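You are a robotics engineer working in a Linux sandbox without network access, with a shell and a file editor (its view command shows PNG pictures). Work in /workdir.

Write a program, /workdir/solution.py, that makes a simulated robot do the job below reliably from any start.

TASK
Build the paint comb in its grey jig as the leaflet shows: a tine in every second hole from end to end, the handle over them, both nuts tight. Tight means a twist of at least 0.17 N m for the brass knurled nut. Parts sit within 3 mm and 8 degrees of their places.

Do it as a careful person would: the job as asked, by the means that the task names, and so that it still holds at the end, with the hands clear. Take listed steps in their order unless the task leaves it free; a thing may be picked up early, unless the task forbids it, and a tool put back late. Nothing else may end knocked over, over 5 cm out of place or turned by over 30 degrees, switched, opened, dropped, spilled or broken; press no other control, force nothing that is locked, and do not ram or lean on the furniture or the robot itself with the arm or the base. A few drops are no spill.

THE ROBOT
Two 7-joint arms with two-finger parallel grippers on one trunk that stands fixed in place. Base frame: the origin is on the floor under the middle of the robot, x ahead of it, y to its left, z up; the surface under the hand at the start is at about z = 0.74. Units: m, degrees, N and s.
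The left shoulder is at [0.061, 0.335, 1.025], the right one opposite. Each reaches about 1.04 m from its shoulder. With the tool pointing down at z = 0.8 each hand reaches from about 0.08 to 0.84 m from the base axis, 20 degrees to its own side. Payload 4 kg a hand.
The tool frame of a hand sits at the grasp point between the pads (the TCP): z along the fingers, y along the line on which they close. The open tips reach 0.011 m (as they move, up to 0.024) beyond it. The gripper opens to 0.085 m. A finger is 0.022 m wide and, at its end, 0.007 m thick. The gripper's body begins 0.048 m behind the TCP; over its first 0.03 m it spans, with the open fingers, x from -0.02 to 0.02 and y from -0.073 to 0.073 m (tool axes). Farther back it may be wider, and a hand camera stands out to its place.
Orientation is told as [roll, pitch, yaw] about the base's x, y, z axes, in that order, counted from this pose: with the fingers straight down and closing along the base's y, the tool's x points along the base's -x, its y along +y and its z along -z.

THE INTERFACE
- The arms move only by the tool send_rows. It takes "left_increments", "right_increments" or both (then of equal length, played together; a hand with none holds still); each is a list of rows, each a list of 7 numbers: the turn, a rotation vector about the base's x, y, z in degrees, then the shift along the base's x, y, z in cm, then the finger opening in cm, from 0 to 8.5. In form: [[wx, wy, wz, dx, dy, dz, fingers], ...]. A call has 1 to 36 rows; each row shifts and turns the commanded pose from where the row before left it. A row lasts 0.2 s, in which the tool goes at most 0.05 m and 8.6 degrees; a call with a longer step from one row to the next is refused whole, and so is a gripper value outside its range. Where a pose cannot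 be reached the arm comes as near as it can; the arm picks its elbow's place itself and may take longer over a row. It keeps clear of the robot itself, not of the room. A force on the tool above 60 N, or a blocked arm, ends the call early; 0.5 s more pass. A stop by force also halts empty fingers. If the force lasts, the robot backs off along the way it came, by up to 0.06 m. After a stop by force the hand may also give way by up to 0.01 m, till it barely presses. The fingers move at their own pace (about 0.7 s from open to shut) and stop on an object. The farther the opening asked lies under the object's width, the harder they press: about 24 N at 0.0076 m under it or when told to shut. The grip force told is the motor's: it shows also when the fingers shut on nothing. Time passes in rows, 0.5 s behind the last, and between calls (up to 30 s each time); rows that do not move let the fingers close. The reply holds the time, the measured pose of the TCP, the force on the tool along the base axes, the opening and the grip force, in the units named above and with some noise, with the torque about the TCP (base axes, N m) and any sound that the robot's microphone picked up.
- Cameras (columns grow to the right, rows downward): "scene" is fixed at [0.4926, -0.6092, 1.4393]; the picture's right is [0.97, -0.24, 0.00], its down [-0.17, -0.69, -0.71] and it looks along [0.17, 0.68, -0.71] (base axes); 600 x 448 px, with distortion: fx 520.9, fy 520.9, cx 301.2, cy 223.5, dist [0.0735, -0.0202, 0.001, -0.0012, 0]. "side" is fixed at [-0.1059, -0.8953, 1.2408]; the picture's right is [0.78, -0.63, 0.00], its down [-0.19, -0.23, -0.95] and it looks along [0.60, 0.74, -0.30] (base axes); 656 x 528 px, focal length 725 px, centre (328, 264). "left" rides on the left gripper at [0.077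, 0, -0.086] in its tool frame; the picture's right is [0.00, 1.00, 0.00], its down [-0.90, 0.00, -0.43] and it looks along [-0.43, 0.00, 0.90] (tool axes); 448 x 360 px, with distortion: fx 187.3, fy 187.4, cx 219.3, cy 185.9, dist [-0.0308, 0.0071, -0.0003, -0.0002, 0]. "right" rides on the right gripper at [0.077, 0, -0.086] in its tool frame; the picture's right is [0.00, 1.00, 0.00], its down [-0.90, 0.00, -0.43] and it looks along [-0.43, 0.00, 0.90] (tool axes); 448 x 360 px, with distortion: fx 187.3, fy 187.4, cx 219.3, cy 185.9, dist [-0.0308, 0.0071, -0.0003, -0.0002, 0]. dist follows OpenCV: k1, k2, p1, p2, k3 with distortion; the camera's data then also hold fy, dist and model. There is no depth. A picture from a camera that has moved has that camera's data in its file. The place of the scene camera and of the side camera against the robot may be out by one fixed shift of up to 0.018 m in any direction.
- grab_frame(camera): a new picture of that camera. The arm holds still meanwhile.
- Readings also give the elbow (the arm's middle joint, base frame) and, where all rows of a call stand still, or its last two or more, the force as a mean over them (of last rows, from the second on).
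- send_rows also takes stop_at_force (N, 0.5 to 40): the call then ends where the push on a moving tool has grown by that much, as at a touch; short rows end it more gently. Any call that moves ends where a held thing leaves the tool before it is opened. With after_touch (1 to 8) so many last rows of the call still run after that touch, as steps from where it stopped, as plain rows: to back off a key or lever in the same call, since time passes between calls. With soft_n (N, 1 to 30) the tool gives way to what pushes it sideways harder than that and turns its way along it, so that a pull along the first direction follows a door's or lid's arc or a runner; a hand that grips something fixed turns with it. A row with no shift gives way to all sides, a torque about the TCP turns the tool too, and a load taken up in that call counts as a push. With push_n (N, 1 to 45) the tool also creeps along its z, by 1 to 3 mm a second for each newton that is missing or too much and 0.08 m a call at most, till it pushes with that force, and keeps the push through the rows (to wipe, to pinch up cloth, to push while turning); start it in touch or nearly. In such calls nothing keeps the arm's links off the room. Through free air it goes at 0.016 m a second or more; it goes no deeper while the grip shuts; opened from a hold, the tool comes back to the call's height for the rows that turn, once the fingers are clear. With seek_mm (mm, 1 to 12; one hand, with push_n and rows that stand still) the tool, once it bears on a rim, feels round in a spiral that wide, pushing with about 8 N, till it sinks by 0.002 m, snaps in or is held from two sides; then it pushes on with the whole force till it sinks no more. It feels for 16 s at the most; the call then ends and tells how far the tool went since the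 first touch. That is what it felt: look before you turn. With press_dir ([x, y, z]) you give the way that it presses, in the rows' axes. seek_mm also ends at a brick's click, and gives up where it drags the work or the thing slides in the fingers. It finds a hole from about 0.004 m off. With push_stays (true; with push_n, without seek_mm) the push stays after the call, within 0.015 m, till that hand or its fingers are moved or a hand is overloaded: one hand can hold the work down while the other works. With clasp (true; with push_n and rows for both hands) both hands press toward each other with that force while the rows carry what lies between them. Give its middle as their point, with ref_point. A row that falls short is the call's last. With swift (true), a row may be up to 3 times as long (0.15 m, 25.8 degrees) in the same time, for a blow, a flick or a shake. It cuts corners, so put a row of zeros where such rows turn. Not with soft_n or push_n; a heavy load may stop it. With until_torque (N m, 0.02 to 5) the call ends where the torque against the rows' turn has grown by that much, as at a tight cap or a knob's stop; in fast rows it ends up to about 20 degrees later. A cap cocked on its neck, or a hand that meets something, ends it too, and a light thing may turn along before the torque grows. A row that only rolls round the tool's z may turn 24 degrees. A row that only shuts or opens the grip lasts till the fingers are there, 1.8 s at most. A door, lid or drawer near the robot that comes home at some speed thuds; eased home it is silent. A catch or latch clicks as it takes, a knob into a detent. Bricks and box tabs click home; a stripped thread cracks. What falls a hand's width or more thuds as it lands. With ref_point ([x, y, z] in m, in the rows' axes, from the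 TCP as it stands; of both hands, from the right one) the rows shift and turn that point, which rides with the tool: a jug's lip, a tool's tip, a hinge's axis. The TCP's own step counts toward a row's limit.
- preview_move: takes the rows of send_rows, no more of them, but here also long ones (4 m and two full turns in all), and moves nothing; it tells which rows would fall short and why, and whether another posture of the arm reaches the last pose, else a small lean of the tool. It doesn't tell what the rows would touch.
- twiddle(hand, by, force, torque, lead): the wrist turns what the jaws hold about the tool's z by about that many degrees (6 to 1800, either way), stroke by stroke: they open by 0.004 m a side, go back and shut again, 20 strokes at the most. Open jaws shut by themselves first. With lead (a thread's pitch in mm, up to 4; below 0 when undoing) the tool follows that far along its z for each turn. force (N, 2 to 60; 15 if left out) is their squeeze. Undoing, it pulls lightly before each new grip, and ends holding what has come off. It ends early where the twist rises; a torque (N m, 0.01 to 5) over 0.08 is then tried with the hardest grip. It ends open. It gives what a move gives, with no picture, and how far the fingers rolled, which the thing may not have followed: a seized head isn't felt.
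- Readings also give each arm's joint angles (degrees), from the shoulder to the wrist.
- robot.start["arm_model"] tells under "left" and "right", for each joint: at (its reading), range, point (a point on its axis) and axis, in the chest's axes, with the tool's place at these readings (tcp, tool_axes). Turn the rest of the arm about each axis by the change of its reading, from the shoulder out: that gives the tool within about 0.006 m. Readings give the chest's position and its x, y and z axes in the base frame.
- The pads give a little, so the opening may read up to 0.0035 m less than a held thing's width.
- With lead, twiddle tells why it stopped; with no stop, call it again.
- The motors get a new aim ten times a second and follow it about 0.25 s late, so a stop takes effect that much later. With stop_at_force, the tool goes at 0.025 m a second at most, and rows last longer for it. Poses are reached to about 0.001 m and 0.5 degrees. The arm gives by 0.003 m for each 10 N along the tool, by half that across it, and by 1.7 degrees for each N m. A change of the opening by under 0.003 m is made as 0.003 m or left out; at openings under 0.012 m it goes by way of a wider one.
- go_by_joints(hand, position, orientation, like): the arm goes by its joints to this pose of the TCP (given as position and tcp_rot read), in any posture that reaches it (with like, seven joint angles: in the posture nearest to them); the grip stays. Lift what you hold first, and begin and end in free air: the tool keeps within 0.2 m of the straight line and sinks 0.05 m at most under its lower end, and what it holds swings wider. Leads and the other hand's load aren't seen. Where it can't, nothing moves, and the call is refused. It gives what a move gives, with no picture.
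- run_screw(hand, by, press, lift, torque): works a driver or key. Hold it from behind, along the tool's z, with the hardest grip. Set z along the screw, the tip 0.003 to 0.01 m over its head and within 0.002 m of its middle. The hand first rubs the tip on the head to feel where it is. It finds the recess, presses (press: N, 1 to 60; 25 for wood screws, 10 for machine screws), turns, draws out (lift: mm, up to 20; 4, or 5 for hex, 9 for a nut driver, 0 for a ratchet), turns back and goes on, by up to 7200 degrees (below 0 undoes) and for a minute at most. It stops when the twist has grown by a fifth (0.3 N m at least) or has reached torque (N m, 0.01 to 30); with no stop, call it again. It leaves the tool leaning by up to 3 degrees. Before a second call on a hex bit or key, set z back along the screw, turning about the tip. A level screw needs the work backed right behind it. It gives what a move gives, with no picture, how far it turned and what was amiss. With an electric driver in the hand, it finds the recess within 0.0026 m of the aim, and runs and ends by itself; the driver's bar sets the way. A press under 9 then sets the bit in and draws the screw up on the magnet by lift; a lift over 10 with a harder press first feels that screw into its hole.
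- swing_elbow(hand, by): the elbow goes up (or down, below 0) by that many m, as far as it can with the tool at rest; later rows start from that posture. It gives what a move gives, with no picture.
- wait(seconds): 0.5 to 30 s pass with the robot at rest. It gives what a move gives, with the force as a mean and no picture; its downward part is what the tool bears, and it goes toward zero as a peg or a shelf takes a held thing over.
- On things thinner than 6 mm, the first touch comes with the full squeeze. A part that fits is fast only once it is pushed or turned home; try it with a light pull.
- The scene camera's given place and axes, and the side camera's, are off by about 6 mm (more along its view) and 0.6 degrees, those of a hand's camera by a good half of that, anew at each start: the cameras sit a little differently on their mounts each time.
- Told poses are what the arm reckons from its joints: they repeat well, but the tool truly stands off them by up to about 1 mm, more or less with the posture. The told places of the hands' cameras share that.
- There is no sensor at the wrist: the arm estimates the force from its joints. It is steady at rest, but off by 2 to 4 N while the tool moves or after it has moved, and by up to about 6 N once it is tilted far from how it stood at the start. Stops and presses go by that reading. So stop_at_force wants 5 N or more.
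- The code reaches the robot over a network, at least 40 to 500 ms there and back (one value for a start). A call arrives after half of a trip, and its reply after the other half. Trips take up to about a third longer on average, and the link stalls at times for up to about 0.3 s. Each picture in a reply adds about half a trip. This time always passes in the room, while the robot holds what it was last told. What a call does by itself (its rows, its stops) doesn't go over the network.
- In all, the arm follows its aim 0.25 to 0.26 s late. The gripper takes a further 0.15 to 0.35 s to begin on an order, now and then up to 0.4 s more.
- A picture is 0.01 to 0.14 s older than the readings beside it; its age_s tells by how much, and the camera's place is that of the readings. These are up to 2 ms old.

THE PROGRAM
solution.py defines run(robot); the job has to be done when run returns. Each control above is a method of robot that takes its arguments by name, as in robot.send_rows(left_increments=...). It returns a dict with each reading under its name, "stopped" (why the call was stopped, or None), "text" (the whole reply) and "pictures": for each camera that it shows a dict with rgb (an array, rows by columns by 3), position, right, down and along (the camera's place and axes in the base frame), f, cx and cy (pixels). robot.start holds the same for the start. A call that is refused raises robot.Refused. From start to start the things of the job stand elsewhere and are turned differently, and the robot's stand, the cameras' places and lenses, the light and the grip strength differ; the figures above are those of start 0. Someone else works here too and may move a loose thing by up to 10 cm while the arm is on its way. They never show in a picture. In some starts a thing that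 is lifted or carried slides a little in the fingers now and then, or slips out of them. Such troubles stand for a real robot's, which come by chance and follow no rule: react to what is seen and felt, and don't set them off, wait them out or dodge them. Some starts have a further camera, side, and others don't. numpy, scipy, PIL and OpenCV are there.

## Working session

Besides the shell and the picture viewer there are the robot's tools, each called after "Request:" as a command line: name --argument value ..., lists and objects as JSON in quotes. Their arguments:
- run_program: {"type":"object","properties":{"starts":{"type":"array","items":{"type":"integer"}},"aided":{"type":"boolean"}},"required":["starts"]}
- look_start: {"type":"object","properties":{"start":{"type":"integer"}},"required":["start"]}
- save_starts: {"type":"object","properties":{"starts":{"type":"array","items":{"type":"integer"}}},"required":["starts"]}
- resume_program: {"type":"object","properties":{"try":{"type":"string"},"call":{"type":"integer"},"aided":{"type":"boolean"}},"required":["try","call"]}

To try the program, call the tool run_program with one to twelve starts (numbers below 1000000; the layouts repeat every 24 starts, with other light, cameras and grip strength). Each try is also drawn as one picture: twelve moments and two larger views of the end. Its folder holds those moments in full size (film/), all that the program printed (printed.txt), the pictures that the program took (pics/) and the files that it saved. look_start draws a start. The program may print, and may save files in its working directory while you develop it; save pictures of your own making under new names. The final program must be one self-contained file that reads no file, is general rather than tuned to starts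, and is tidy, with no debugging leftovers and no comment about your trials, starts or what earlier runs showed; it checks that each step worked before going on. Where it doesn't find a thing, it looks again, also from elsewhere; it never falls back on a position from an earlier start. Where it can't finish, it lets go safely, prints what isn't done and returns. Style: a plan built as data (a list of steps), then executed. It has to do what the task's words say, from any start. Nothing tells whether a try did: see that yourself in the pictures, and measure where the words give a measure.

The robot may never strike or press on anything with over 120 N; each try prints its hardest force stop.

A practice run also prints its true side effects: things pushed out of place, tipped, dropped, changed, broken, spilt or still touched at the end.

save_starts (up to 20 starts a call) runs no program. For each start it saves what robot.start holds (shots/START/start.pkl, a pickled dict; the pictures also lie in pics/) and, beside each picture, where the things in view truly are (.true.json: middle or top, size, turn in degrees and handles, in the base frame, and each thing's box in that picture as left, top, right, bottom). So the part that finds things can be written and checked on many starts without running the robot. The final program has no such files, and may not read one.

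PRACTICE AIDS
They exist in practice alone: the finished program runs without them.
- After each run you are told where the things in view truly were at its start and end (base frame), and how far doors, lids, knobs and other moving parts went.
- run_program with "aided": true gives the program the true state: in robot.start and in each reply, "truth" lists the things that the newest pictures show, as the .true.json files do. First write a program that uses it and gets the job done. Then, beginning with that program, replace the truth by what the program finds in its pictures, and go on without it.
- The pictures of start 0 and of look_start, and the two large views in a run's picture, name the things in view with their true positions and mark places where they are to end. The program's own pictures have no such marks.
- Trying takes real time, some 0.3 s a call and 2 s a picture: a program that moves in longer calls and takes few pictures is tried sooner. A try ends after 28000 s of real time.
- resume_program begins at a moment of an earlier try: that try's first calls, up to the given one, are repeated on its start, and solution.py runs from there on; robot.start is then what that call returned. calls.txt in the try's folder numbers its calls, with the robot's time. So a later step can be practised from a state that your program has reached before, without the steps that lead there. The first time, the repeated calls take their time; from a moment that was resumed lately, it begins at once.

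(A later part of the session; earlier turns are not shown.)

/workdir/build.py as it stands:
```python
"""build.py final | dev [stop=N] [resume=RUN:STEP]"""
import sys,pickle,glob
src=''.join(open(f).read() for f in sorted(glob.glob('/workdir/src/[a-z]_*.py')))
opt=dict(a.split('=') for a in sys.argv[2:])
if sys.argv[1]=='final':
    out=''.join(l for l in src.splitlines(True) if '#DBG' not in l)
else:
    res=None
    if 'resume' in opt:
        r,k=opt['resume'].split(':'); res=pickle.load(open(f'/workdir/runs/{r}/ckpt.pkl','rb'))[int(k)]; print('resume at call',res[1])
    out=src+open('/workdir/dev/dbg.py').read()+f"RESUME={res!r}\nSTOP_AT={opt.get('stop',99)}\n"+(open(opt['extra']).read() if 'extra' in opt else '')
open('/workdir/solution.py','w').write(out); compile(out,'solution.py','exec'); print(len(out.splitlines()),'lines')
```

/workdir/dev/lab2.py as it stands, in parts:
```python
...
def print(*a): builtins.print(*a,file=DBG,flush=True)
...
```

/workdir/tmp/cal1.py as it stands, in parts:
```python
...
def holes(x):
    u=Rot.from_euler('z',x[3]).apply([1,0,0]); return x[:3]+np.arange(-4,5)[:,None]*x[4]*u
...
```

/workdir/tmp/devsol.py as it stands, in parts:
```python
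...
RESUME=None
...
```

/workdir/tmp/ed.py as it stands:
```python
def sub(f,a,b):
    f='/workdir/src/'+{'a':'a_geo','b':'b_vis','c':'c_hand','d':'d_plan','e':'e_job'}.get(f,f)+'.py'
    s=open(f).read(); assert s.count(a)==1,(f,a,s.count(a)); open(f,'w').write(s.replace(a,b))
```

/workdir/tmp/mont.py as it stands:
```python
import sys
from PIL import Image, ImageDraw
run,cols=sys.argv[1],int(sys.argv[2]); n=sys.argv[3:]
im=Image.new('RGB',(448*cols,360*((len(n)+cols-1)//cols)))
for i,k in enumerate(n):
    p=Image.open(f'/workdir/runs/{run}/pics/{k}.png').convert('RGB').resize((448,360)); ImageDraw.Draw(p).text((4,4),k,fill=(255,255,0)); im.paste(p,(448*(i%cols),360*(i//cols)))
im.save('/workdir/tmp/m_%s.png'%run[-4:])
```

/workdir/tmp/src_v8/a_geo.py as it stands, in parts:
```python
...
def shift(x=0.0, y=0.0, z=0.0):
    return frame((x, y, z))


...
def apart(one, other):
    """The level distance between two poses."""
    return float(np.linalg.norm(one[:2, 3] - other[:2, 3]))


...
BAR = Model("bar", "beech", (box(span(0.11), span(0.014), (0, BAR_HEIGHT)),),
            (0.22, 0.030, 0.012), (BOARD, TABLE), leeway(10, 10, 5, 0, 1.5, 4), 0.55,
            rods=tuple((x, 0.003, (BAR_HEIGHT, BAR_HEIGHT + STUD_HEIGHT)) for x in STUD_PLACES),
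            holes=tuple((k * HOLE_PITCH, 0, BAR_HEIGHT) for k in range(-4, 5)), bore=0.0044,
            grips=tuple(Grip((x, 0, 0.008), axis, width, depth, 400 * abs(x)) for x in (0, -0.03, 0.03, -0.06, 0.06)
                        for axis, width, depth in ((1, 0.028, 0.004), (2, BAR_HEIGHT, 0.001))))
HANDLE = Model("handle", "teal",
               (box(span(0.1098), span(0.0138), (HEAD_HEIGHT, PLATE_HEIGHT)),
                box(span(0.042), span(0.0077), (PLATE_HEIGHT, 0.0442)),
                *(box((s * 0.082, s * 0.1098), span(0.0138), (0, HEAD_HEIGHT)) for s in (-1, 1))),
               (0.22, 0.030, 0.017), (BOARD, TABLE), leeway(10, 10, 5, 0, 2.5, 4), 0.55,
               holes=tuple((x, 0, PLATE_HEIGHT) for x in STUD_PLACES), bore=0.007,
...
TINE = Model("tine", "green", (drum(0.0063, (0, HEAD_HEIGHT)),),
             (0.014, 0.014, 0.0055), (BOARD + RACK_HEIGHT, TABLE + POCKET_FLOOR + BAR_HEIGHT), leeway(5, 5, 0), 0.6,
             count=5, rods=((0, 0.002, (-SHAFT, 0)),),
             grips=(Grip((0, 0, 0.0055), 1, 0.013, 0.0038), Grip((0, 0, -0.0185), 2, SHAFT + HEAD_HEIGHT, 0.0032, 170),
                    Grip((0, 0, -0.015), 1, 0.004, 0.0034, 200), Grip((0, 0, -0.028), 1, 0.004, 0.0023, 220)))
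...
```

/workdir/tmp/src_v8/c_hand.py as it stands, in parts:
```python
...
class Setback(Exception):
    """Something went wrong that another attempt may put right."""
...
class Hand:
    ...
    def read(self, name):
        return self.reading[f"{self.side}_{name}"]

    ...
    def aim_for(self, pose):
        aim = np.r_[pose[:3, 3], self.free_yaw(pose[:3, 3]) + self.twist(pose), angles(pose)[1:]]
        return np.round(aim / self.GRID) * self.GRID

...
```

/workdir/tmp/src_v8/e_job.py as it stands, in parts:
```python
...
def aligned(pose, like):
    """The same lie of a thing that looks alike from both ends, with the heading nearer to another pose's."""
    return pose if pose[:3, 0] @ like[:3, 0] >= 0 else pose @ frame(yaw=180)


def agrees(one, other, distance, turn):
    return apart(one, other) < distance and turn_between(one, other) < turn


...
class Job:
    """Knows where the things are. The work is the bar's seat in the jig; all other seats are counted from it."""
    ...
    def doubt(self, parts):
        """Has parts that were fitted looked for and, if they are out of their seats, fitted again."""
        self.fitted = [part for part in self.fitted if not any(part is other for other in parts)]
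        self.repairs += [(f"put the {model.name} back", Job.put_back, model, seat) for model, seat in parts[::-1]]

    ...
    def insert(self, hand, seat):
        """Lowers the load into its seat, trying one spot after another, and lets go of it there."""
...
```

Request:
run_program --starts '[2412,2413,2414,2415,2416,2417,2418,2419,2420,2421,2422,2423]'

```text
start 2412: the program ran to its end; ended at 692 s after 384 calls; force stops 0; side effects: none; picture: runs/079_start2412/film.png
truly, at the start (base frame, m): grey comb jig middle [0.628, 0.1, 0.77], turned -90.0 degrees; drilled comb bar middle [0.578, 0.334, 0.772], turned 28.0 degrees; green-headed tine middle [0.528, -0.155, 0.78], turned -90.0 degrees; green-headed tine middle [0.578, -0.155, 0.78], turned -90.0 degrees; green-headed tine middle [0.628, -0.155, 0.78], turned -90.0 degrees; green-headed tine middle [0.678, -0.155, 0.78], turned -90.0 degrees; green-headed tine middle [0.728, -0.155, 0.78], turned -90.0 degrees; teal comb handle middle [0.578, 0.521, 0.768], turned -93.0 degrees; brass knurled nut middle [0.584, -0.118, 0.754], turned 169.0 degrees; brass knurled nut middle [0.672, -0.119, 0.754], turned -174.0 degrees; comb tine board middle [0.628, -0.2, 0.769], turned -90.0 degrees
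truly, at the end (base frame, m): grey comb jig middle [0.628, 0.1, 0.77], turned -90.0 degrees; drilled comb bar middle [0.628, 0.099, 0.815], turned -90.0 degrees; green-headed tine middle [0.628, 0.064, 0.789], turned -87.0 degrees; green-headed tine middle [0.628, 0.134, 0.789], turned -44.0 degrees; green-headed tine middle [0.629, 0.17, 0.789], turned -155.0 degrees; green-headed tine middle [0.628, 0.099, 0.789], turned -75.0 degrees; green-headed tine middle [0.627, 0.029, 0.789], turned -20.0 degrees; teal comb handle middle [0.628, 0.099, 0.83], turned 90.0 degrees; brass knurled nut middle [0.629, 0.193, 0.832], turned -132.0 degrees; brass knurled nut middle [0.628, 0.005, 0.832], turned 114.0 degrees; comb bar board middle [0.624, 0.403, 0.744], turned -86.0 degrees
The comb is built.

start 2413: the program ran to its end; ended at 1282 s after 750 calls; force stops 0; side effects: none; picture: runs/079_start2413/film.png
truly, at the start (base frame, m): grey comb jig middle [0.628, 0.05, 0.77], turned -90.0 degrees; drilled comb bar middle [0.567, 0.324, 0.772], turned 9.0 degrees; green-headed tine middle [0.529, -0.191, 0.78], turned -92.0 degrees; green-headed tine middle [0.579, -0.192, 0.78], turned -92.0 degrees; green-headed tine middle [0.629, -0.194, 0.78], turned -92.0 degrees; green-headed tine middle [0.679, -0.196, 0.78], turned -92.0 degrees; green-headed tine middle [0.729, -0.198, 0.78], turned -92.0 degrees; teal comb handle middle [0.622, 0.434, 0.771], turned -13.0 degrees; brass knurled nut middle [0.576, -0.282, 0.754], turned -92.0 degrees; brass knurled nut middle [0.674, -0.246, 0.754], turned -113.0 degrees; comb tine board middle [0.627, -0.239, 0.769], turned -92.0 degrees; comb bar board middle [0.628, 0.35, 0.744], turned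 -90.0 degrees
truly, at the end (base frame, m): grey comb jig middle [0.628, 0.05, 0.77], turned -90.0 degrees; drilled comb bar middle [0.628, 0.049, 0.815], turned -90.0 degrees; green-headed tine middle [0.627, 0.014, 0.789], turned -79.0 degrees; green-headed tine middle [0.629, 0.084, 0.789], turned -141.0 degrees; green-headed tine middle [0.628, 0.12, 0.789], turned 15.0 degrees; green-headed tine middle [0.628, 0.049, 0.789], turned -46.0 degrees; green-headed tine middle [0.627, -0.02, 0.789], turned -74.0 degrees; teal comb handle middle [0.628, 0.049, 0.83], turned -91.0 degrees; brass knurled nut middle [0.627, -0.045, 0.832], turned -82.0 degrees; brass knurled nut middle [0.629, 0.143, 0.832], turned -155.0 degrees; comb bar board middle [0.628, 0.35, 0.744], turned -90.0 degrees; comb tine board middle [0.627, -0.239, 0.769], turned -92.0 degrees
set the handle over the tines: the handle is not seen in its seat
set the handle over the tines: the handle is not seen in its seat
set the handle over the tines: the handle is not seen in its seat
set the handle over the tines: the handle is not seen in its seat
set the handle over the tines: the handle is not seen in its seat
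set the handle over the tines: a tine is no longer seen in its hole
set the handle over the tines: the tine was laid down for a better grip
The comb is built.

start 2414: the program ran to its end; ended at 768 s after 416 calls; force stops 0; side effects: none; picture: runs/079_start2414/film.png
truly, at the start (base frame, m): grey comb jig middle [0.678, 0.15, 0.77], turned -90.0 degrees; drilled comb bar middle [0.679, 0.423, 0.772], turned 2.0 degrees; green-headed tine middle [0.572, -0.117, 0.78], turned -95.0 degrees; green-headed tine middle [0.622, -0.121, 0.78], turned -95.0 degrees; green-headed tine middle [0.672, -0.125, 0.78], turned -95.0 degrees; green-headed tine middle [0.722, -0.129, 0.78], turned -95.0 degrees; green-headed tine middle [0.771, -0.132, 0.78], turned -95.0 degrees; teal comb handle middle [0.616, 0.575, 0.768], turned -143.0 degrees; brass knurled nut middle [0.616, -0.025, 0.745], turned -24.0 degrees; brass knurled nut middle [0.714, -0.218, 0.754], turned -95.0 degrees; comb tine board middle [0.668, -0.169, 0.769], turned -95.0 degrees; comb bar board middle [0.639, 0.456, 0.744], turned -94.0 degrees
truly, at the end (base frame, m): grey comb jig middle [0.678, 0.15, 0.77], turned -90.0 degrees; drilled comb bar middle [0.678, 0.151, 0.815], turned -90.0 degrees; green-headed tine middle [0.678, 0.116, 0.789], turned -84.0 degrees; green-headed tine middle [0.678, 0.186, 0.789], turned -44.0 degrees; green-headed tine middle [0.679, 0.221, 0.789], turned -166.0 degrees; green-headed tine middle [0.678, 0.151, 0.789], turned -83.0 degrees; green-headed tine middle [0.678, 0.081, 0.789], turned -16.0 degrees; teal comb handle middle [0.678, 0.152, 0.83], turned 89.0 degrees; brass knurled nut middle [0.679, 0.245, 0.832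], turned -43.0 degrees; brass knurled nut middle [0.677, 0.057, 0.832], turned -93.0 degrees; comb bar board middle [0.639, 0.456, 0.744], turned -94.0 degrees
The comb is built.

start 2415: the program ran to its end; ended at 669 s after 358 calls; force stops 0; side effects: none; picture: runs/079_start2415/film.png
truly, at the start (base frame, m): grey comb jig middle [0.678, 0.15, 0.77], turned -90.0 degrees; drilled comb bar middle [0.675, 0.554, 0.772], turned -25.0 degrees; green-headed tine middle [0.569, -0.092, 0.78], turned -87.0 degrees; green-headed tine middle [0.619, -0.089, 0.78], turned -87.0 degrees; green-headed tine middle [0.669, -0.087, 0.78], turned -87.0 degrees; green-headed tine middle [0.718, -0.085, 0.78], turned -87.0 degrees; green-headed tine middle [0.768, -0.082, 0.78], turned -87.0 degrees; teal comb handle middle [0.63, 0.394, 0.771], turned 9.0 degrees; brass knurled nut middle [0.623, -0.179, 0.754], turned -87.0 degrees; brass knurled nut middle [0.723, -0.175, 0.754], turned -87.0 degrees; comb tine board middle [0.671, -0.132, 0.769], turned -87.0 degrees; comb bar board middle [0.63, 0.457, 0.744], turned -104.0 degrees; comb leaflet middle [0.926, 0.27, 0.873], turned -89.0 degrees
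truly, at the end (base frame, m): grey comb jig middle [0.678, 0.15, 0.77], turned -90.0 degrees; drilled comb bar middle [0.678, 0.15, 0.815], turned -90.0 degrees; green-headed tine middle [0.677, 0.079, 0.789], turned -129.0 degrees; green-headed tine middle [0.677, 0.15, 0.789], turned -74.0 degrees; green-headed tine middle [0.678, 0.219, 0.789], turned -136.0 degrees; green-headed tine middle [0.678, 0.185, 0.789], turned -76.0 degrees; green-headed tine middle [0.677, 0.114, 0.789], turned -74.0 degrees; teal comb handle middle [0.677, 0.15, 0.83], turned -90.0 degrees; brass knurled nut middle [0.677, 0.056, 0.832], turned -79.0 degrees; brass knurled nut middle [0.678, 0.244, 0.832], turned -77.0 degrees; comb bar board middle [0.63, 0.457, 0.744], turned -104.0 degrees
The comb is built.

start 2416: the program ran to its end; ended at 843 s after 374 calls; force stops 0; side effects: none; picture: runs/079_start2416/film.png
truly, at the start (base frame, m): grey comb jig middle [0.628, 0.15, 0.77], turned -90.0 degrees; drilled comb bar middle [0.568, 0.411, 0.772], turned -164.0 degrees; green-headed tine middle [0.531, -0.15, 0.78], turned -88.0 degrees; green-headed tine middle [0.581, -0.149, 0.78], turned -88.0 degrees; green-headed tine middle [0.631, -0.147, 0.78], turned -88.0 degrees; green-headed tine middle [0.681, -0.146, 0.78], turned -88.0 degrees; green-headed tine middle [0.731, -0.144, 0.78], turned -88.0 degrees; teal comb handle middle [0.596, 0.489, 0.771], turned 3.0 degrees; brass knurled nut middle [0.573, -0.189, 0.754], turned 85.0 degrees; brass knurled nut middle [0.676, -0.213, 0.754], turned 8.0 degrees; comb tine board middle [0.632, -0.192, 0.769], turned -88.0 degrees; comb leaflet middle [0.877, 0.163, 0.873], turned -92.0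 degrees; comb bar board middle [0.598, 0.449, 0.744], turned -87.0 degrees
truly, at the end (base frame, m): grey comb jig middle [0.628, 0.15, 0.77], turned -90.0 degrees; drilled comb bar middle [0.628, 0.149, 0.815], turned 90.0 degrees; green-headed tine middle [0.627, 0.079, 0.789], turned -101.0 degrees; green-headed tine middle [0.628, 0.149, 0.789], turned -75.0 degrees; green-headed tine middle [0.629, 0.219, 0.789], turned -132.0 degrees; green-headed tine middle [0.629, 0.185, 0.789], turned -15.0 degrees; green-headed tine middle [0.628, 0.114, 0.789], turned -86.0 degrees; teal comb handle middle [0.628, 0.15, 0.83], turned -90.0 degrees; brass knurled nut middle [0.628, 0.243, 0.832], turned 155.0 degrees; brass knurled nut middle [0.628, 0.055, 0.832], turned -21.0 degrees; comb bar board middle [0.598, 0.449, 0.744], turned -87.0 degrees
The comb is built.

start 2417: the program ran to its end; ended at 1081 s after 556 calls; force stops 0; side effects: none; picture: runs/079_start2417/film.png
truly, at the start (base frame, m): grey comb jig middle [0.628, 0.25, 0.77], turned -90.0 degrees; drilled comb bar middle [0.563, 0.54, 0.772], turned 179.0 degrees; green-headed tine middle [0.552, -0.054, 0.78], turned -88.0 degrees; green-headed tine middle [0.602, -0.052, 0.78], turned -88.0 degrees; green-headed tine middle [0.652, -0.05, 0.78], turned -88.0 degrees; green-headed tine middle [0.702, -0.049, 0.78], turned -88.0 degrees; green-headed tine middle [0.752, -0.047, 0.78], turned -88.0 degrees; teal comb handle middle [0.593, 0.598, 0.771], turned 177.0 degrees; brass knurled nut middle [0.605, -0.142, 0.754], turned -88.0 degrees; brass knurled nut middle [0.705, -0.139, 0.754], turned -88.0 degrees; comb tine board middle [0.653, -0.095,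 0.769], turned -88.0 degrees; comb leaflet middle [0.893, 0.26, 0.873], turned -92.0 degrees
truly, at the end (base frame, m): grey comb jig middle [0.628, 0.25, 0.77], turned -90.0 degrees; drilled comb bar middle [0.628, 0.251, 0.815], turned 90.0 degrees; green-headed tine middle [0.628, 0.216, 0.789], turned -74.0 degrees; green-headed tine middle [0.628, 0.286, 0.789], turned 5.0 degrees; green-headed tine middle [0.628, 0.321, 0.789], turned -46.0 degrees; green-headed tine middle [0.628, 0.251, 0.789], turned -164.0 degrees; green-headed tine middle [0.627, 0.181, 0.789], turned -44.0 degrees; teal comb handle middle [0.628, 0.251, 0.83], turned 89.0 degrees; brass knurled nut middle [0.629, 0.345, 0.832], turned -66.0 degrees; brass knurled nut middle [0.627, 0.157, 0.832], turned -72.0 degrees; comb bar board middle [0.616, 0.567, 0.744], turned -88.0 degrees
put a tine into hole 5: the tine slipped out of the fingers
put a tine into hole 5: the tine was laid down for a better grip
set the first nut on its stud: the nut did not go into its seat
The comb is built.

start 2418: the program ran to its end; ended at 843 s after 419 calls; force stops 0; side effects: none; picture: runs/079_start2418/film.png
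truly, at the start (base frame, m): grey comb jig middle [0.678, 0.05, 0.77], turned -90.0 degrees; drilled comb bar middle [0.625, 0.311, 0.772], turned -11.0 degrees; green-headed tine middle [0.572, -0.182, 0.78], turned -91.0 degrees; green-headed tine middle [0.622, -0.183, 0.78], turned -91.0 degrees; green-headed tine middle [0.672, -0.183, 0.78], turned -91.0 degrees; green-headed tine middle [0.722, -0.184, 0.78], turned -91.0 degrees; green-headed tine middle [0.772, -0.184, 0.78], turned -91.0 degrees; teal comb handle middle [0.653, 0.436, 0.771], turned -148.0 degrees; brass knurled nut middle [0.621, -0.273, 0.754], turned -91.0 degrees; brass knurled nut middle [0.716, -0.218, 0.754], turned -91.0 degrees; comb tine board middle [0.671, -0.228, 0.769], turned -91.0 degrees
truly, at the end (base frame, m): grey comb jig middle [0.678, 0.05, 0.77], turned -90.0 degrees; drilled comb bar middle [0.678, 0.05, 0.815], turned -90.0 degrees; green-headed tine middle [0.678, -0.02, 0.789], turned -5.0 degrees; green-headed tine middle [0.678, 0.05, 0.789], turned -132.0 degrees; green-headed tine middle [0.678, 0.12, 0.789], turned -105.0 degrees; green-headed tine middle [0.678, 0.085, 0.789], turned -74.0 degrees; green-headed tine middle [0.677, 0.015, 0.789], turned -25.0 degrees; teal comb handle middle [0.678, 0.05, 0.83], turned 89.0 degrees; brass knurled nut middle [0.677, -0.044, 0.832], turned -87.0 degrees; brass knurled nut middle [0.679, 0.144, 0.832], turned -146.0 degrees; comb bar board middle [0.661, 0.375, 0.744], turned -96.0 degrees
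put a tine into hole 7: the tine slipped out of the fingers
set the handle over the tines: the handle slipped out of the fingers
The comb is built.

start 2419: the program ran to its end; ended at 937 s after 446 calls; force stops 0; side effects: none; picture: runs/079_start2419/film.png
truly, at the start (base frame, m): grey comb jig middle [0.628, 0.2, 0.77], turned -90.0 degrees; drilled comb bar middle [0.594, 0.397, 0.772], turned 18.0 degrees; green-headed tine middle [0.528, -0.055, 0.78], turned -90.0 degrees; green-headed tine middle [0.578, -0.055, 0.78], turned -90.0 degrees; green-headed tine middle [0.628, -0.055, 0.78], turned -90.0 degrees; green-headed tine middle [0.678, -0.055, 0.78], turned -90.0 degrees; green-headed tine middle [0.728, -0.055, 0.78], turned -90.0 degrees; teal comb handle middle [0.567, 0.563, 0.768], turned -55.0 degrees; brass knurled nut middle [0.578, -0.145, 0.754], turned -90.0 degrees; brass knurled nut middle [0.673, -0.015, 0.754], turned -155.0 degrees; comb tine board middle [0.628, -0.1, 0.769], turned -90.0 degrees; comb bar board middle [0.628, 0.5, 0.744], turned -90.0 degrees
truly, at the end (base frame, m): grey comb jig middle [0.628, 0.2, 0.77], turned -90.0 degrees; drilled comb bar middle [0.628, 0.201, 0.815], turned -90.0 degrees; green-headed tine middle [0.628, 0.131, 0.789], turned -142.0 degrees; green-headed tine middle [0.628, 0.236, 0.789], turned -17.0 degrees; green-headed tine middle [0.628, 0.271, 0.789], turned -133.0 degrees; green-headed tine middle [0.628, 0.201, 0.789], turned -80.0 degrees; green-headed tine middle [0.628, 0.166, 0.789], turned -76.0 degrees; teal comb handle middle [0.628, 0.201, 0.83], turned -90.0 degrees; brass knurled nut middle [0.628, 0.107, 0.832], turned -53.0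 degrees; brass knurled nut middle [0.629, 0.295, 0.832], turned -74.0 degrees; comb bar board middle [0.628, 0.5, 0.744], turned -90.0 degrees
lay the bar in the jig: the bar slipped out of the fingers
lay the bar in the jig: the bar slipped out of the fingers
lay the bar in the jig: the bar was laid down for a better grip
set the second nut on its stud: the fingers did not shut on the nut
The comb is built.

start 2420: the program ran to its end; ended at 778 s after 388 calls; force stops 0; side effects: none; picture: runs/079_start2420/film.png
truly, at the start (base frame, m): grey comb jig middle [0.678, 0.2, 0.77], turned -90.0 degrees; drilled comb bar middle [0.685, 0.404, 0.772], turned 21.0 degrees; green-headed tine middle [0.571, -0.087, 0.78], turned -87.0 degrees; green-headed tine middle [0.621, -0.084, 0.78], turned -87.0 degrees; green-headed tine middle [0.671, -0.082, 0.78], turned -87.0 degrees; green-headed tine middle [0.721, -0.08, 0.78], turned -87.0 degrees; green-headed tine middle [0.771, -0.077, 0.78], turned -87.0 degrees; teal comb handle middle [0.673, 0.572, 0.771], turned -156.0 degrees; brass knurled nut middle [0.625, -0.174, 0.754], turned -87.0 degrees; brass knurled nut middle [0.725, -0.17, 0.754], turned -87.0 degrees; comb bar board middle [0.653, 0.494, 0.744], turned -79.0 degrees; comb tine board middle [0.673, -0.127, 0.769], turned -87.0 degrees
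truly, at the end (base frame, m): grey comb jig middle [0.678, 0.2, 0.77], turned -90.0 degrees; drilled comb bar middle [0.678, 0.2, 0.815], turned -90.0 degrees; green-headed tine middle [0.677, 0.129, 0.789], turned -133.0 degrees; green-headed tine middle [0.678, 0.199, 0.789], turned -107.0 degrees; green-headed tine middle [0.679, 0.269, 0.789], turned -96.0 degrees; green-headed tine middle [0.678, 0.235, 0.789], turned -100.0 degrees; green-headed tine middle [0.677, 0.164, 0.789], turned -47.0 degrees; teal comb handle middle [0.679, 0.199, 0.83], turned 90.0 degrees; brass knurled nut middle [0.678, 0.106, 0.832], turned -66.0 degrees; brass knurled nut middle [0.679, 0.294, 0.832], turned -62.0 degrees; comb bar board middle [0.653, 0.494, 0.744], turned -79.0 degrees
set the handle over the tines: the fingers did not shut on the handle
The comb is built.

start 2421: the program ran to its end; ended at 751 s after 385 calls; force stops 0; side effects: none; picture: runs/079_start2421/film.png
truly, at the start (base frame, m): grey comb jig middle [0.628, 0.15, 0.77], turned -90.0 degrees; drilled comb bar middle [0.647, 0.327, 0.77], turned -7.0 degrees; green-headed tine middle [0.529, -0.087, 0.78], turned -91.0 degrees; green-headed tine middle [0.579, -0.088, 0.78], turned -91.0 degrees; green-headed tine middle [0.629, -0.089, 0.78], turned -91.0 degrees; green-headed tine middle [0.679, -0.09, 0.78], turned -91.0 degrees; green-headed tine middle [0.729, -0.092, 0.78], turned -91.0 degrees; teal comb handle middle [0.643, 0.574, 0.768], turned -112.0 degrees; brass knurled nut middle [0.582, -0.051, 0.754], turned -94.0 degrees; brass knurled nut middle [0.687, -0.151, 0.754], turned 126.0 degrees; comb tine board middle [0.628, -0.134, 0.769],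 turned -91.0 degrees; comb bar board middle [0.614, 0.45, 0.744], turned -87.0 degrees; comb leaflet middle [0.893, 0.15, 0.873], turned -90.0 degrees
truly, at the end (base frame, m): grey comb jig middle [0.628, 0.15, 0.77], turned -90.0 degrees; drilled comb bar middle [0.628, 0.15, 0.815], turned -90.0 degrees; green-headed tine middle [0.628, 0.115, 0.789], turned -14.0 degrees; green-headed tine middle [0.629, 0.185, 0.789], turned -138.0 degrees; green-headed tine middle [0.629, 0.22, 0.789], turned 170.0 degrees; green-headed tine middle [0.628, 0.15, 0.789], turned -94.0 degrees; green-headed tine middle [0.628, 0.08, 0.789], turned 9.0 degrees; teal comb handle middle [0.628, 0.151, 0.83], turned 89.0 degrees; brass knurled nut middle [0.629, 0.244, 0.832], turned -37.0 degrees; brass knurled nut middle [0.628, 0.056, 0.832], turned 88.0 degrees; comb bar board middle [0.614, 0.45, 0.744], turned -87.0 degrees
The comb is built.

start 2422: the program ran to its end; ended at 961 s after 581 calls; force stops 0; side effects: none; picture: runs/079_start2422/film.png
truly, at the start (base frame, m): grey comb jig middle [0.674, 0.17, 0.77], turned 165.0 degrees; drilled comb bar middle [0.676, 0.446, 0.772], turned -9.0 degrees; green-headed tine middle [0.573, -0.041, 0.78], turned -92.0 degrees; green-headed tine middle [0.623, -0.043, 0.78], turned -92.0 degrees; green-headed tine middle [0.673, -0.044, 0.78], turned -92.0 degrees; green-headed tine middle [0.723, -0.046, 0.78], turned -92.0 degrees; green-headed tine middle [0.773, -0.047, 0.78], turned -92.0 degrees; teal comb handle middle [0.643, 0.632, 0.768], turned 71.0 degrees; brass knurled nut middle [0.621, -0.133, 0.754], turned -92.0 degrees; brass knurled nut middle [0.721, -0.136, 0.754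], turned -92.0 degrees; comb tine board middle [0.672, -0.089, 0.769], turned -92.0 degrees
truly, at the end (base frame, m): grey comb jig middle [0.674, 0.17, 0.77], turned 165.0 degrees; drilled comb bar middle [0.674, 0.171, 0.815], turned -15.0 degrees; green-headed tine middle [0.64, 0.18, 0.789], turned -91.0 degrees; green-headed tine middle [0.606, 0.189, 0.789], turned -91.0 degrees; green-headed tine middle [0.742, 0.152, 0.789], turned 150.0 degrees; green-headed tine middle [0.673, 0.171, 0.789], turned -89.0 degrees; green-headed tine middle [0.707, 0.161, 0.789], turned -92.0 degrees; teal comb handle middle [0.674, 0.172, 0.83], turned -15.0 degrees; brass knurled nut middle [0.583, 0.195, 0.832], turned -96.0 degrees; brass knurled nut middle [0.765, 0.146, 0.832], turned -90.0 degrees; comb bar board middle [0.65, 0.548, 0.744], turned -82.0 degrees
put a tine into hole 3: the tine slipped out of the fingers
put a tine into hole 3: the tine was laid down for a better grip
set the handle over the tines: the handle slipped out of the fingers
set the handle over the tines: the handle was laid down for a better grip
set the handle over the tines: the handle was laid down for a better grip
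The comb is built.

start 2423: the program ran to its end; ended at 861 s after 409 calls; force stops 0; side effects: none; picture: runs/079_start2423/film.png
truly, at the start (base frame, m): grey comb jig middle [0.728, 0.15, 0.77], turned -90.0 degrees; drilled comb bar middle [0.684, 0.381, 0.772], turned 6.0 degrees; green-headed tine middle [0.629, -0.134, 0.78], turned -92.0 degrees; green-headed tine middle [0.678, -0.136, 0.78], turned -92.0 degrees; green-headed tine middle [0.728, -0.137, 0.78], turned -92.0 degrees; green-headed tine middle [0.778, -0.139, 0.78], turned -92.0 degrees; green-headed tine middle [0.828, -0.141, 0.78], turned -92.0 degrees; teal comb handle middle [0.715, 0.558, 0.768], turned 75.0 degrees; brass knurled nut middle [0.676, -0.226, 0.754], turned -92.0 degrees; brass knurled nut middle [0.775, -0.229, 0.754], turned -92.0 degrees; comb bar board middle [0.678, 0.431, 0.744], turned -84.0 degrees
truly, at the end (base frame, m): grey comb jig middle [0.728, 0.15, 0.77], turned -90.0 degrees; drilled comb bar middle [0.728, 0.15, 0.815], turned -90.0 degrees; green-headed tine middle [0.728, 0.114, 0.789], turned -74.0 degrees; green-headed tine middle [0.728, 0.184, 0.789], turned -75.0 degrees; green-headed tine middle [0.729, 0.219, 0.789], turned 169.0 degrees; green-headed tine middle [0.728, 0.149, 0.789], turned -36.0 degrees; green-headed tine middle [0.728, 0.079, 0.789], turned -53.0 degrees; teal comb handle middle [0.728, 0.149, 0.83], turned -91.0 degrees; brass knurled nut middle [0.729, 0.244, 0.832], turned -64.0 degrees; brass knurled nut middle [0.728, 0.056, 0.832], turned -80.0 degrees; comb bar board middle [0.678, 0.431, 0.744], turned -84.0 degrees
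The comb is built.
```

```bash
cd /workdir && cmp solution.py tmp/final_v6.py && echo final
```

```text
final
```

```bash
cd /workdir && ls runs/079_start2413/pics | grep png | sed 's/.png//' | sed -n '42,125p' | tr '\n' ' '; echo; grep -c slipped runs/07[89]*/printed.txt | grep -v ':0'
```

```text
174_right 225_right 263_right 267_left 271_left 275_left 277_left 279_left 290_left 292_left 295_left 297_left 299_left 301_left 303_left 305_left 308_left 310_left 315_left 319_left 321_left 323_left 334_left 336_left 338_left 341_left 343_left 345_left 347_left 349_left 351_left 354_left 358_left 362_left 364_left 366_left 383_left 385_left 387_left 397_left 400_left 402_left 404_left 406_left 408_left 410_left 413_left 415_left 417_left 421_left 425_left 427_left 429_left 440_left 442_left 444_left 446_left 448_left 450_left 453_left 455_left 457_left 459_left 462_left 466_left 468_left 472_left 483_left 485_left 487_left 489_left 491_left 493_left 495_left 498_left 500_left 502_left 506_left 510_left 512_left 519_left 522_left 524_left 526_left 
runs/078_start2402/printed.txt:2
runs/079_start2417/printed.txt:1
runs/079_start2418/printed.txt:2
runs/079_start2419/printed.txt:2
runs/079_start2422/printed.txt:2
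```

View /workdir/runs/079_start2413/film.png

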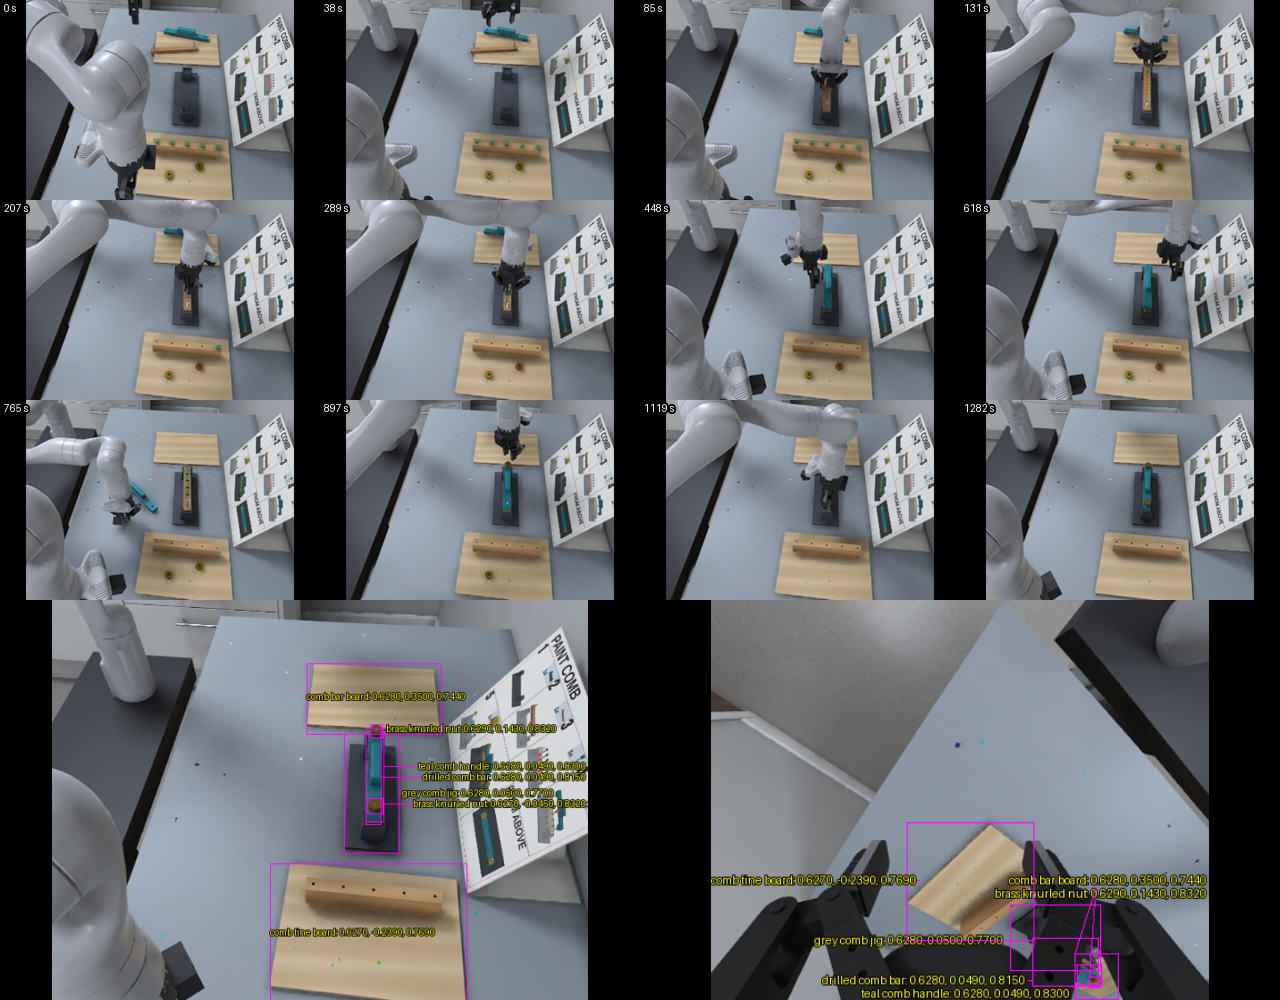

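```bash
cd /workdir && python tmp/mont.py 079_start2413 3 263_right 277_left 290_left 297_left 321_left 468_left 510_left 512_left 522_left; grep -n "" runs/079_start2413/printed.txt
```

```text
1:set the handle over the tines: the handle is not seen in its seat
2:set the handle over the tines: the handle is not seen in its seat
3:set the handle over the tines: the handle is not seen in its seat
4:set the handle over the tines: the handle is not seen in its seat
5:set the handle over the tines: the handle is not seen in its seat
6:set the handle over the tines: a tine is no longer seen in its hole
7:set the handle over the tines: the tine was laid down for a better grip
8:The comb is built.
```

View /workdir/tmp/m_2413.png

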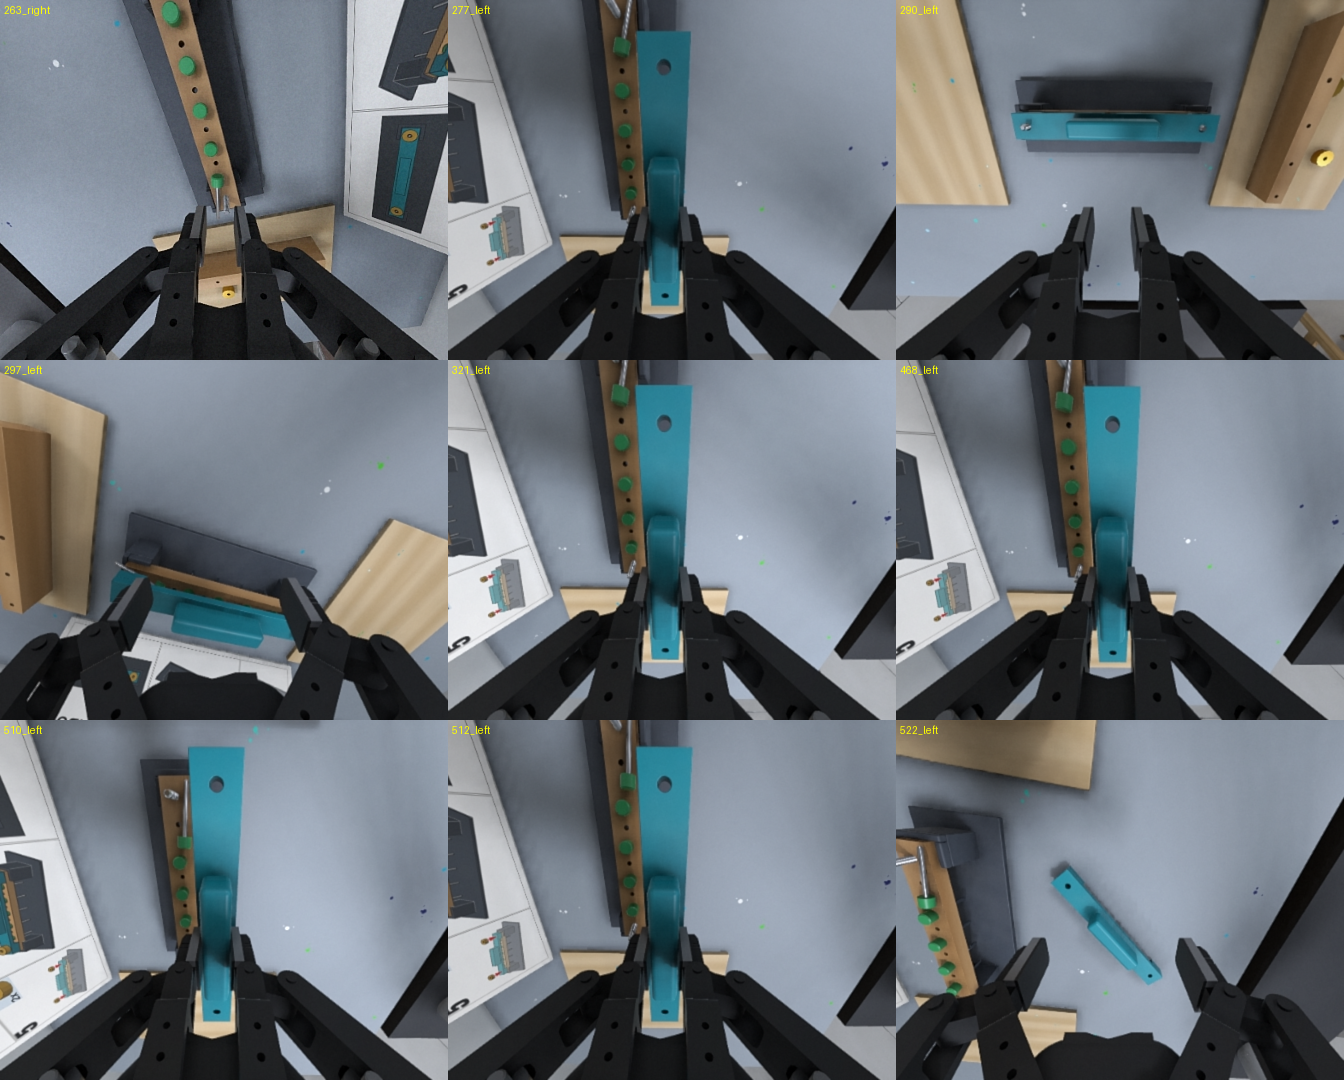

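```bash
cd /workdir && grep -c "handle is not seen in its seat" runs/0[5-7]*/printed.txt | grep -v ':0' | tr '\n' ' '; echo; python - <<'E'
import sys,glob,os; sys.path.insert(0,'tmp')
from ed import sub
sub('e','''            if sum(apart(thing, pose) < 0.05 for pose in self.failed) >= 2:
''','''            if model is HANDLE and agrees(aligned(thing, self.work), self.work, 0.005, 10):
                self.doubt([part for part in self.fitted if part[0] is TINE])   # one of them may lie on the bar
                self.repairs.append(("take the handle out of the jig", Job.take_out, HANDLE))
                raise Setback("the handle is on its studs, but not down on the bar")
            if sum(apart(thing, pose) < 0.05 for pose in self.failed) >= 2:
''')
p=[os.path.basename(f) for f in sorted(glob.glob('runs/079_start2413/pics/*.png'))][4:]
g=[l for l in open('runs/079_start2413/calls.txt') if 'grab' in l]
print(len(p),len(g)); 
for n in ('263_right.png','267_left.png'): print(n,g[p.index(n)].strip())
E
grep -n "def turn_between" -A3 src/a_geo.py; python build.py dev stop=4
```

```text
runs/068_start9/printed.txt:1 runs/079_start2413/printed.txt:5 
186 186
263_right.png 227 332.8 s grab_frame
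267_left.png 230 339.6 s grab_frame
71:def turn_between(one, other):
72-    return degrees(acos(np.clip((np.sum(one[:3, :3] * other[:3, :3]) - 1) / 2, -1, 1)))
73-
74-
2150 lines
```

Request:
run_program --starts '[2413]'

```text
start 2413: the program ran to its end; ended at 101 s after 56 calls; force stops 0; side effects: none; picture: runs/080_start2413/film.png
truly, at the start (base frame, m): grey comb jig middle [0.628, 0.05, 0.77], turned -90.0 degrees; drilled comb bar middle [0.567, 0.324, 0.772], turned 9.0 degrees; green-headed tine middle [0.529, -0.191, 0.78], turned -92.0 degrees; green-headed tine middle [0.579, -0.192, 0.78], turned -92.0 degrees; green-headed tine middle [0.629, -0.194, 0.78], turned -92.0 degrees; green-headed tine middle [0.679, -0.196, 0.78], turned -92.0 degrees; green-headed tine middle [0.729, -0.198, 0.78], turned -92.0 degrees; teal comb handle middle [0.622, 0.434, 0.771], turned -13.0 degrees; brass knurled nut middle [0.576, -0.282, 0.754], turned -92.0 degrees; brass knurled nut middle [0.674, -0.246, 0.754], turned -113.0 degrees; comb tine board middle [0.627, -0.239, 0.769], turned -92.0 degrees; comb bar board middle [0.628, 0.35, 0.744], turned -90.0 degrees
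truly, at the end (base frame, m): grey comb jig middle [0.628, 0.05, 0.77], turned -90.0 degrees; drilled comb bar middle [0.627, 0.049, 0.815], turned -90.0 degrees; green-headed tine middle [0.529, -0.191, 0.78], turned -92.0 degrees; green-headed tine middle [0.579, -0.192, 0.78], turned -92.0 degrees; green-headed tine middle [0.629, -0.194, 0.78], turned -92.0 degrees; green-headed tine middle [0.679, -0.196, 0.78], turned -92.0 degrees; green-headed tine middle [0.729, -0.198, 0.78], turned -92.0 degrees; teal comb handle middle [0.622, 0.434, 0.771], turned -13.0 degrees; brass knurled nut middle [0.576, -0.282, 0.754], turned -92.0 degrees; brass knurled nut middle [0.674, -0.246, 0.754], turned -113.0 degrees; comb bar board middle [0.628, 0.35, 0.744], turned -90.0 degrees; comb tine board middle [0.627, -0.239, 0.769], turned -92.0 degrees
A tine lies outside the comb, which is opened again.
Not done: put the stray tine back
```

```bash
cd /workdir && cat > tmp/x_2413.py <<'E'
_checkpoint=checkpoint
def checkpoint(job,name):
    go=_checkpoint(job,name)
    if _S['n']==RESUME[0]:
        for h in job.hands.values():
            h.reading=job.robot.start; h.aim=h.aim_for(h.pose); h.opening=min(round(h.read('grip_width'),3),0.085)
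        job.hand=job.hands['right']; job.lost={}; job.loose[BAR]=[]; job.loose[TINE]=[]
        job.fitted=[(BAR,shift())]+[(TINE,shift(*BAR.holes[k])) for k in (0,2,4,6,8)]
    return go and _S['n']>=9
E
python build.py dev resume=080_start2413:3 stop=10 extra=tmp/x_2413.py
```

```text
resume at call 26
2159 lines
```

Request:
resume_program --try "079_start2413" --call 227

```text
start 2413: the program ran to its end; ended at 882 s after 344 calls; force stops 0; side effects: none; picture: runs/081_start2413/film.png
truly, at the start (base frame, m): grey comb jig middle [0.628, 0.05, 0.77], turned -90.0 degrees; drilled comb bar middle [0.567, 0.324, 0.772], turned 9.0 degrees; green-headed tine middle [0.529, -0.191, 0.78], turned -92.0 degrees; green-headed tine middle [0.579, -0.192, 0.78], turned -92.0 degrees; green-headed tine middle [0.629, -0.194, 0.78], turned -92.0 degrees; green-headed tine middle [0.679, -0.196, 0.78], turned -92.0 degrees; green-headed tine middle [0.729, -0.198, 0.78], turned -92.0 degrees; teal comb handle middle [0.622, 0.434, 0.771], turned -13.0 degrees; brass knurled nut middle [0.576, -0.282, 0.754], turned -92.0 degrees; brass knurled nut middle [0.674, -0.246, 0.754], turned -113.0 degrees; comb tine board middle [0.627, -0.239, 0.769], turned -92.0 degrees; comb bar board middle [0.628, 0.35, 0.744], turned -90.0 degrees
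truly, at the end (base frame, m): grey comb jig middle [0.628, 0.05, 0.77], turned -90.0 degrees; drilled comb bar middle [0.629, 0.05, 0.815], turned -90.0 degrees; green-headed tine middle [0.628, 0.015, 0.789], turned -75.0 degrees; green-headed tine middle [0.629, 0.085, 0.789], turned -75.0 degrees; green-headed tine middle [0.629, 0.12, 0.789], turned -23.0 degrees; green-headed tine middle [0.629, 0.05, 0.789], turned -74.0 degrees; green-headed tine middle [0.629, -0.02, 0.789], turned -15.0 degrees; teal comb handle middle [0.629, 0.05, 0.83], turned -90.0 degrees; brass knurled nut middle [0.576, -0.282, 0.754], turned -92.0 degrees; brass knurled nut middle [0.674, -0.246, 0.754], turned -113.0 degrees; comb bar board middle [0.628, 0.35, 0.744], turned -90.0 degrees; comb tine board middle [0.627, -0.239, 0.769], turned -92.0 degrees
set the handle over the tines: the handle is not seen in its seat
set the handle over the tines: the handle is on its studs, but not down on the bar
set the handle over the tines: the handle was laid aside
set the handle over the tines: the tine was laid down for a better grip
set the handle over the tines: the tine has to be gripped anew
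The comb is built.
```

```bash
cd /workdir && cp tmp/final_v6.py solution.py; grep -E "STEP|SETBACK|sits|stock|count" runs/081_start2413/debug.txt | cut -c1-260 | head -50
```

```text
   0.0 #26 STEP 3 lay the bar in the jig
   0.0 #26 STEP 4 put a tine into hole 1
   0.0 #26 STEP 5 put a tine into hole 3
   0.0 #26 STEP 6 put a tine into hole 5
   0.0 #26 STEP 7 put a tine into hole 7
   0.0 #26 STEP 8 put a tine into hole 9
   0.0 #26 STEP 9 set the handle over the tines
 350.8 #38 count [(1.0, 1.0), (1.0, 1.0), (1.0, 1.0), (1.0, 1.0), (1.0, 1.0)]
 378.7 #55 sits handle (1.4 -0.2 5.9|-0.2 1.8 0.0) 0.85
 389.9 #59 sits handle (1.7 -0.3 3.9|-0.2 1.8 0.0) 0.73
 389.9 #59 SETBACK set the handle over the tines the handle is not seen in its seat 
 401.3 #67 stock handle [(628.5 48.0 811.4|90.0 -2.0 -0.1)] 
 401.3 #67 SETBACK set the handle over the tines the handle is on its studs, but not down on the bar 
 415.9 #75 stock handle [(628.6 47.6 811.5|90.0 -2.0 -0.1)] 
 443.3 #88 SETBACK set the handle over the tines the handle was laid aside 
 458.1 #96 stock handle [(431.7 47.2 739.4|135.1 -0.1 0.0)] 
 472.0 #104 stock tine [(629.9 84.0 808.0|0.0 0.0 0.0), (630.4 48.6 808.0|0.0 0.0 0.0), (624.3 -25.5 814.0|-108.5 84.0 0.0), (628.9 118.4 808.0|0.0 0.0 0.0), (629.7 13.5 808.0|0.0 0.0 0.0)] vague
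 485.7 #112 stock tine [(628.9 118.4 808.0|0.0 0.0 0.0), (624.5 -25.8 814.4|-106.0 85.0 0.0), (628.5 13.0 808.0|0.0 0.0 0.0), (629.0 48.5 808.0|0.0 0.0 0.0), (629.0 83.4 808.0|0.0 0.0 0.0)] 
 498.9 #120 stock tine [(629.6 12.8 808.0|0.0 0.0 0.0), (629.7 48.7 808.0|0.0 0.0 0.0), (629.5 83.9 808.0|0.0 0.0 0.0), (624.7 -25.6 814.3|-108.0 84.0 0.0)] vague
 512.5 #128 stock tine [(628.4 13.1 808.0|0.0 0.0 0.0), (624.4 -26.0 814.0|-106.0 84.0 0.0), (628.9 48.8 808.0|0.0 0.0 0.0), (628.9 83.9 808.0|0.0 0.0 0.0)] 
 525.6 #136 stock tine [(625.2 -25.9 814.7|-106.0 84.0 0.0), (629.4 48.8 808.0|0.0 0.0 0.0), (629.0 13.0 808.0|0.0 0.0 0.0)] vague
 539.0 #144 stock tine [(624.2 -25.8 814.3|-106.5 83.0 0.0), (628.3 13.1 808.0|0.0 0.0 0.0), (629.0 48.7 808.0|0.0 0.0 0.0)] 
 552.0 #152 stock tine [(628.8 12.8 808.0|0.0 0.0 0.0), (624.9 -25.8 814.3|-107.5 84.0 0.0)] 
 565.0 #160 stock tine [(624.4 -25.7 814.1|-106.0 82.0 0.0)] 
 589.4 #173 SETBACK set the handle over the tines the tine was laid down for a better grip 
 609.9 #183 stock tine [(401.2 -79.4 746.3|-88.5 84.5 0.0)] 
 777.5 #304 SETBACK set the handle over the tines the tine has to be gripped anew 
 792.9 #313 stock tine [(400.1 -90.3 746.3|89.0 84.5 0.0)] 
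 832.0 #340 sits tine (0.7 0.3 0.0|-0.0 0.0 0.0) 0.67
 851.5 #352 count [(1.0, 1.0), (1.0, 1.0), (1.0, 1.0), (1.0, 1.0), (1.0, 1.0)]
 877.4 #369 sits handle (-0.5 0.1 -0.5|0.4 -0.1 0.0) 0.85
 877.4 #369 STEP 15 take the hands away
```

```bash
cd /workdir && python build.py final && cp solution.py tmp/final_v7.py && cp -r src tmp/src_v9 && diff tmp/final_v6.py solution.py; awk 'length>120' solution.py | wc -l; grep -nE "DBG|trace\(|checkpoint|brief\(|[^_]open\(|pickle" solution.py; ls runs | grep -cE 'start26(4[0-9]|5[0-9]|6[0-3])$'; python - <<'E'
import ast,re
s=open('/workdir/solution.py').read(); t=ast.parse(s)
names={n.name for n in ast.walk(t) if isinstance(n,(ast.FunctionDef,ast.ClassDef))}|{x.id for n in t.body if isinstance(n,ast.Assign) for x in n.targets if isinstance(x,ast.Name)}
print('unused:',[n for n in names if len(re.findall(r'\b'+n+r'\b',s))<2])
E
```

```text
2058 lines
1880a1881,1884
>             if model is HANDLE and agrees(aligned(thing, self.work), self.work, 0.005, 10):
>                 self.doubt([part for part in self.fitted if part[0] is TINE])   # one of them may lie on the bar
>                 self.repairs.append(("take the handle out of the jig", Job.take_out, HANDLE))
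>                 raise Setback("the handle is on its studs, but not down on the bar")
0
0
unused: []
```

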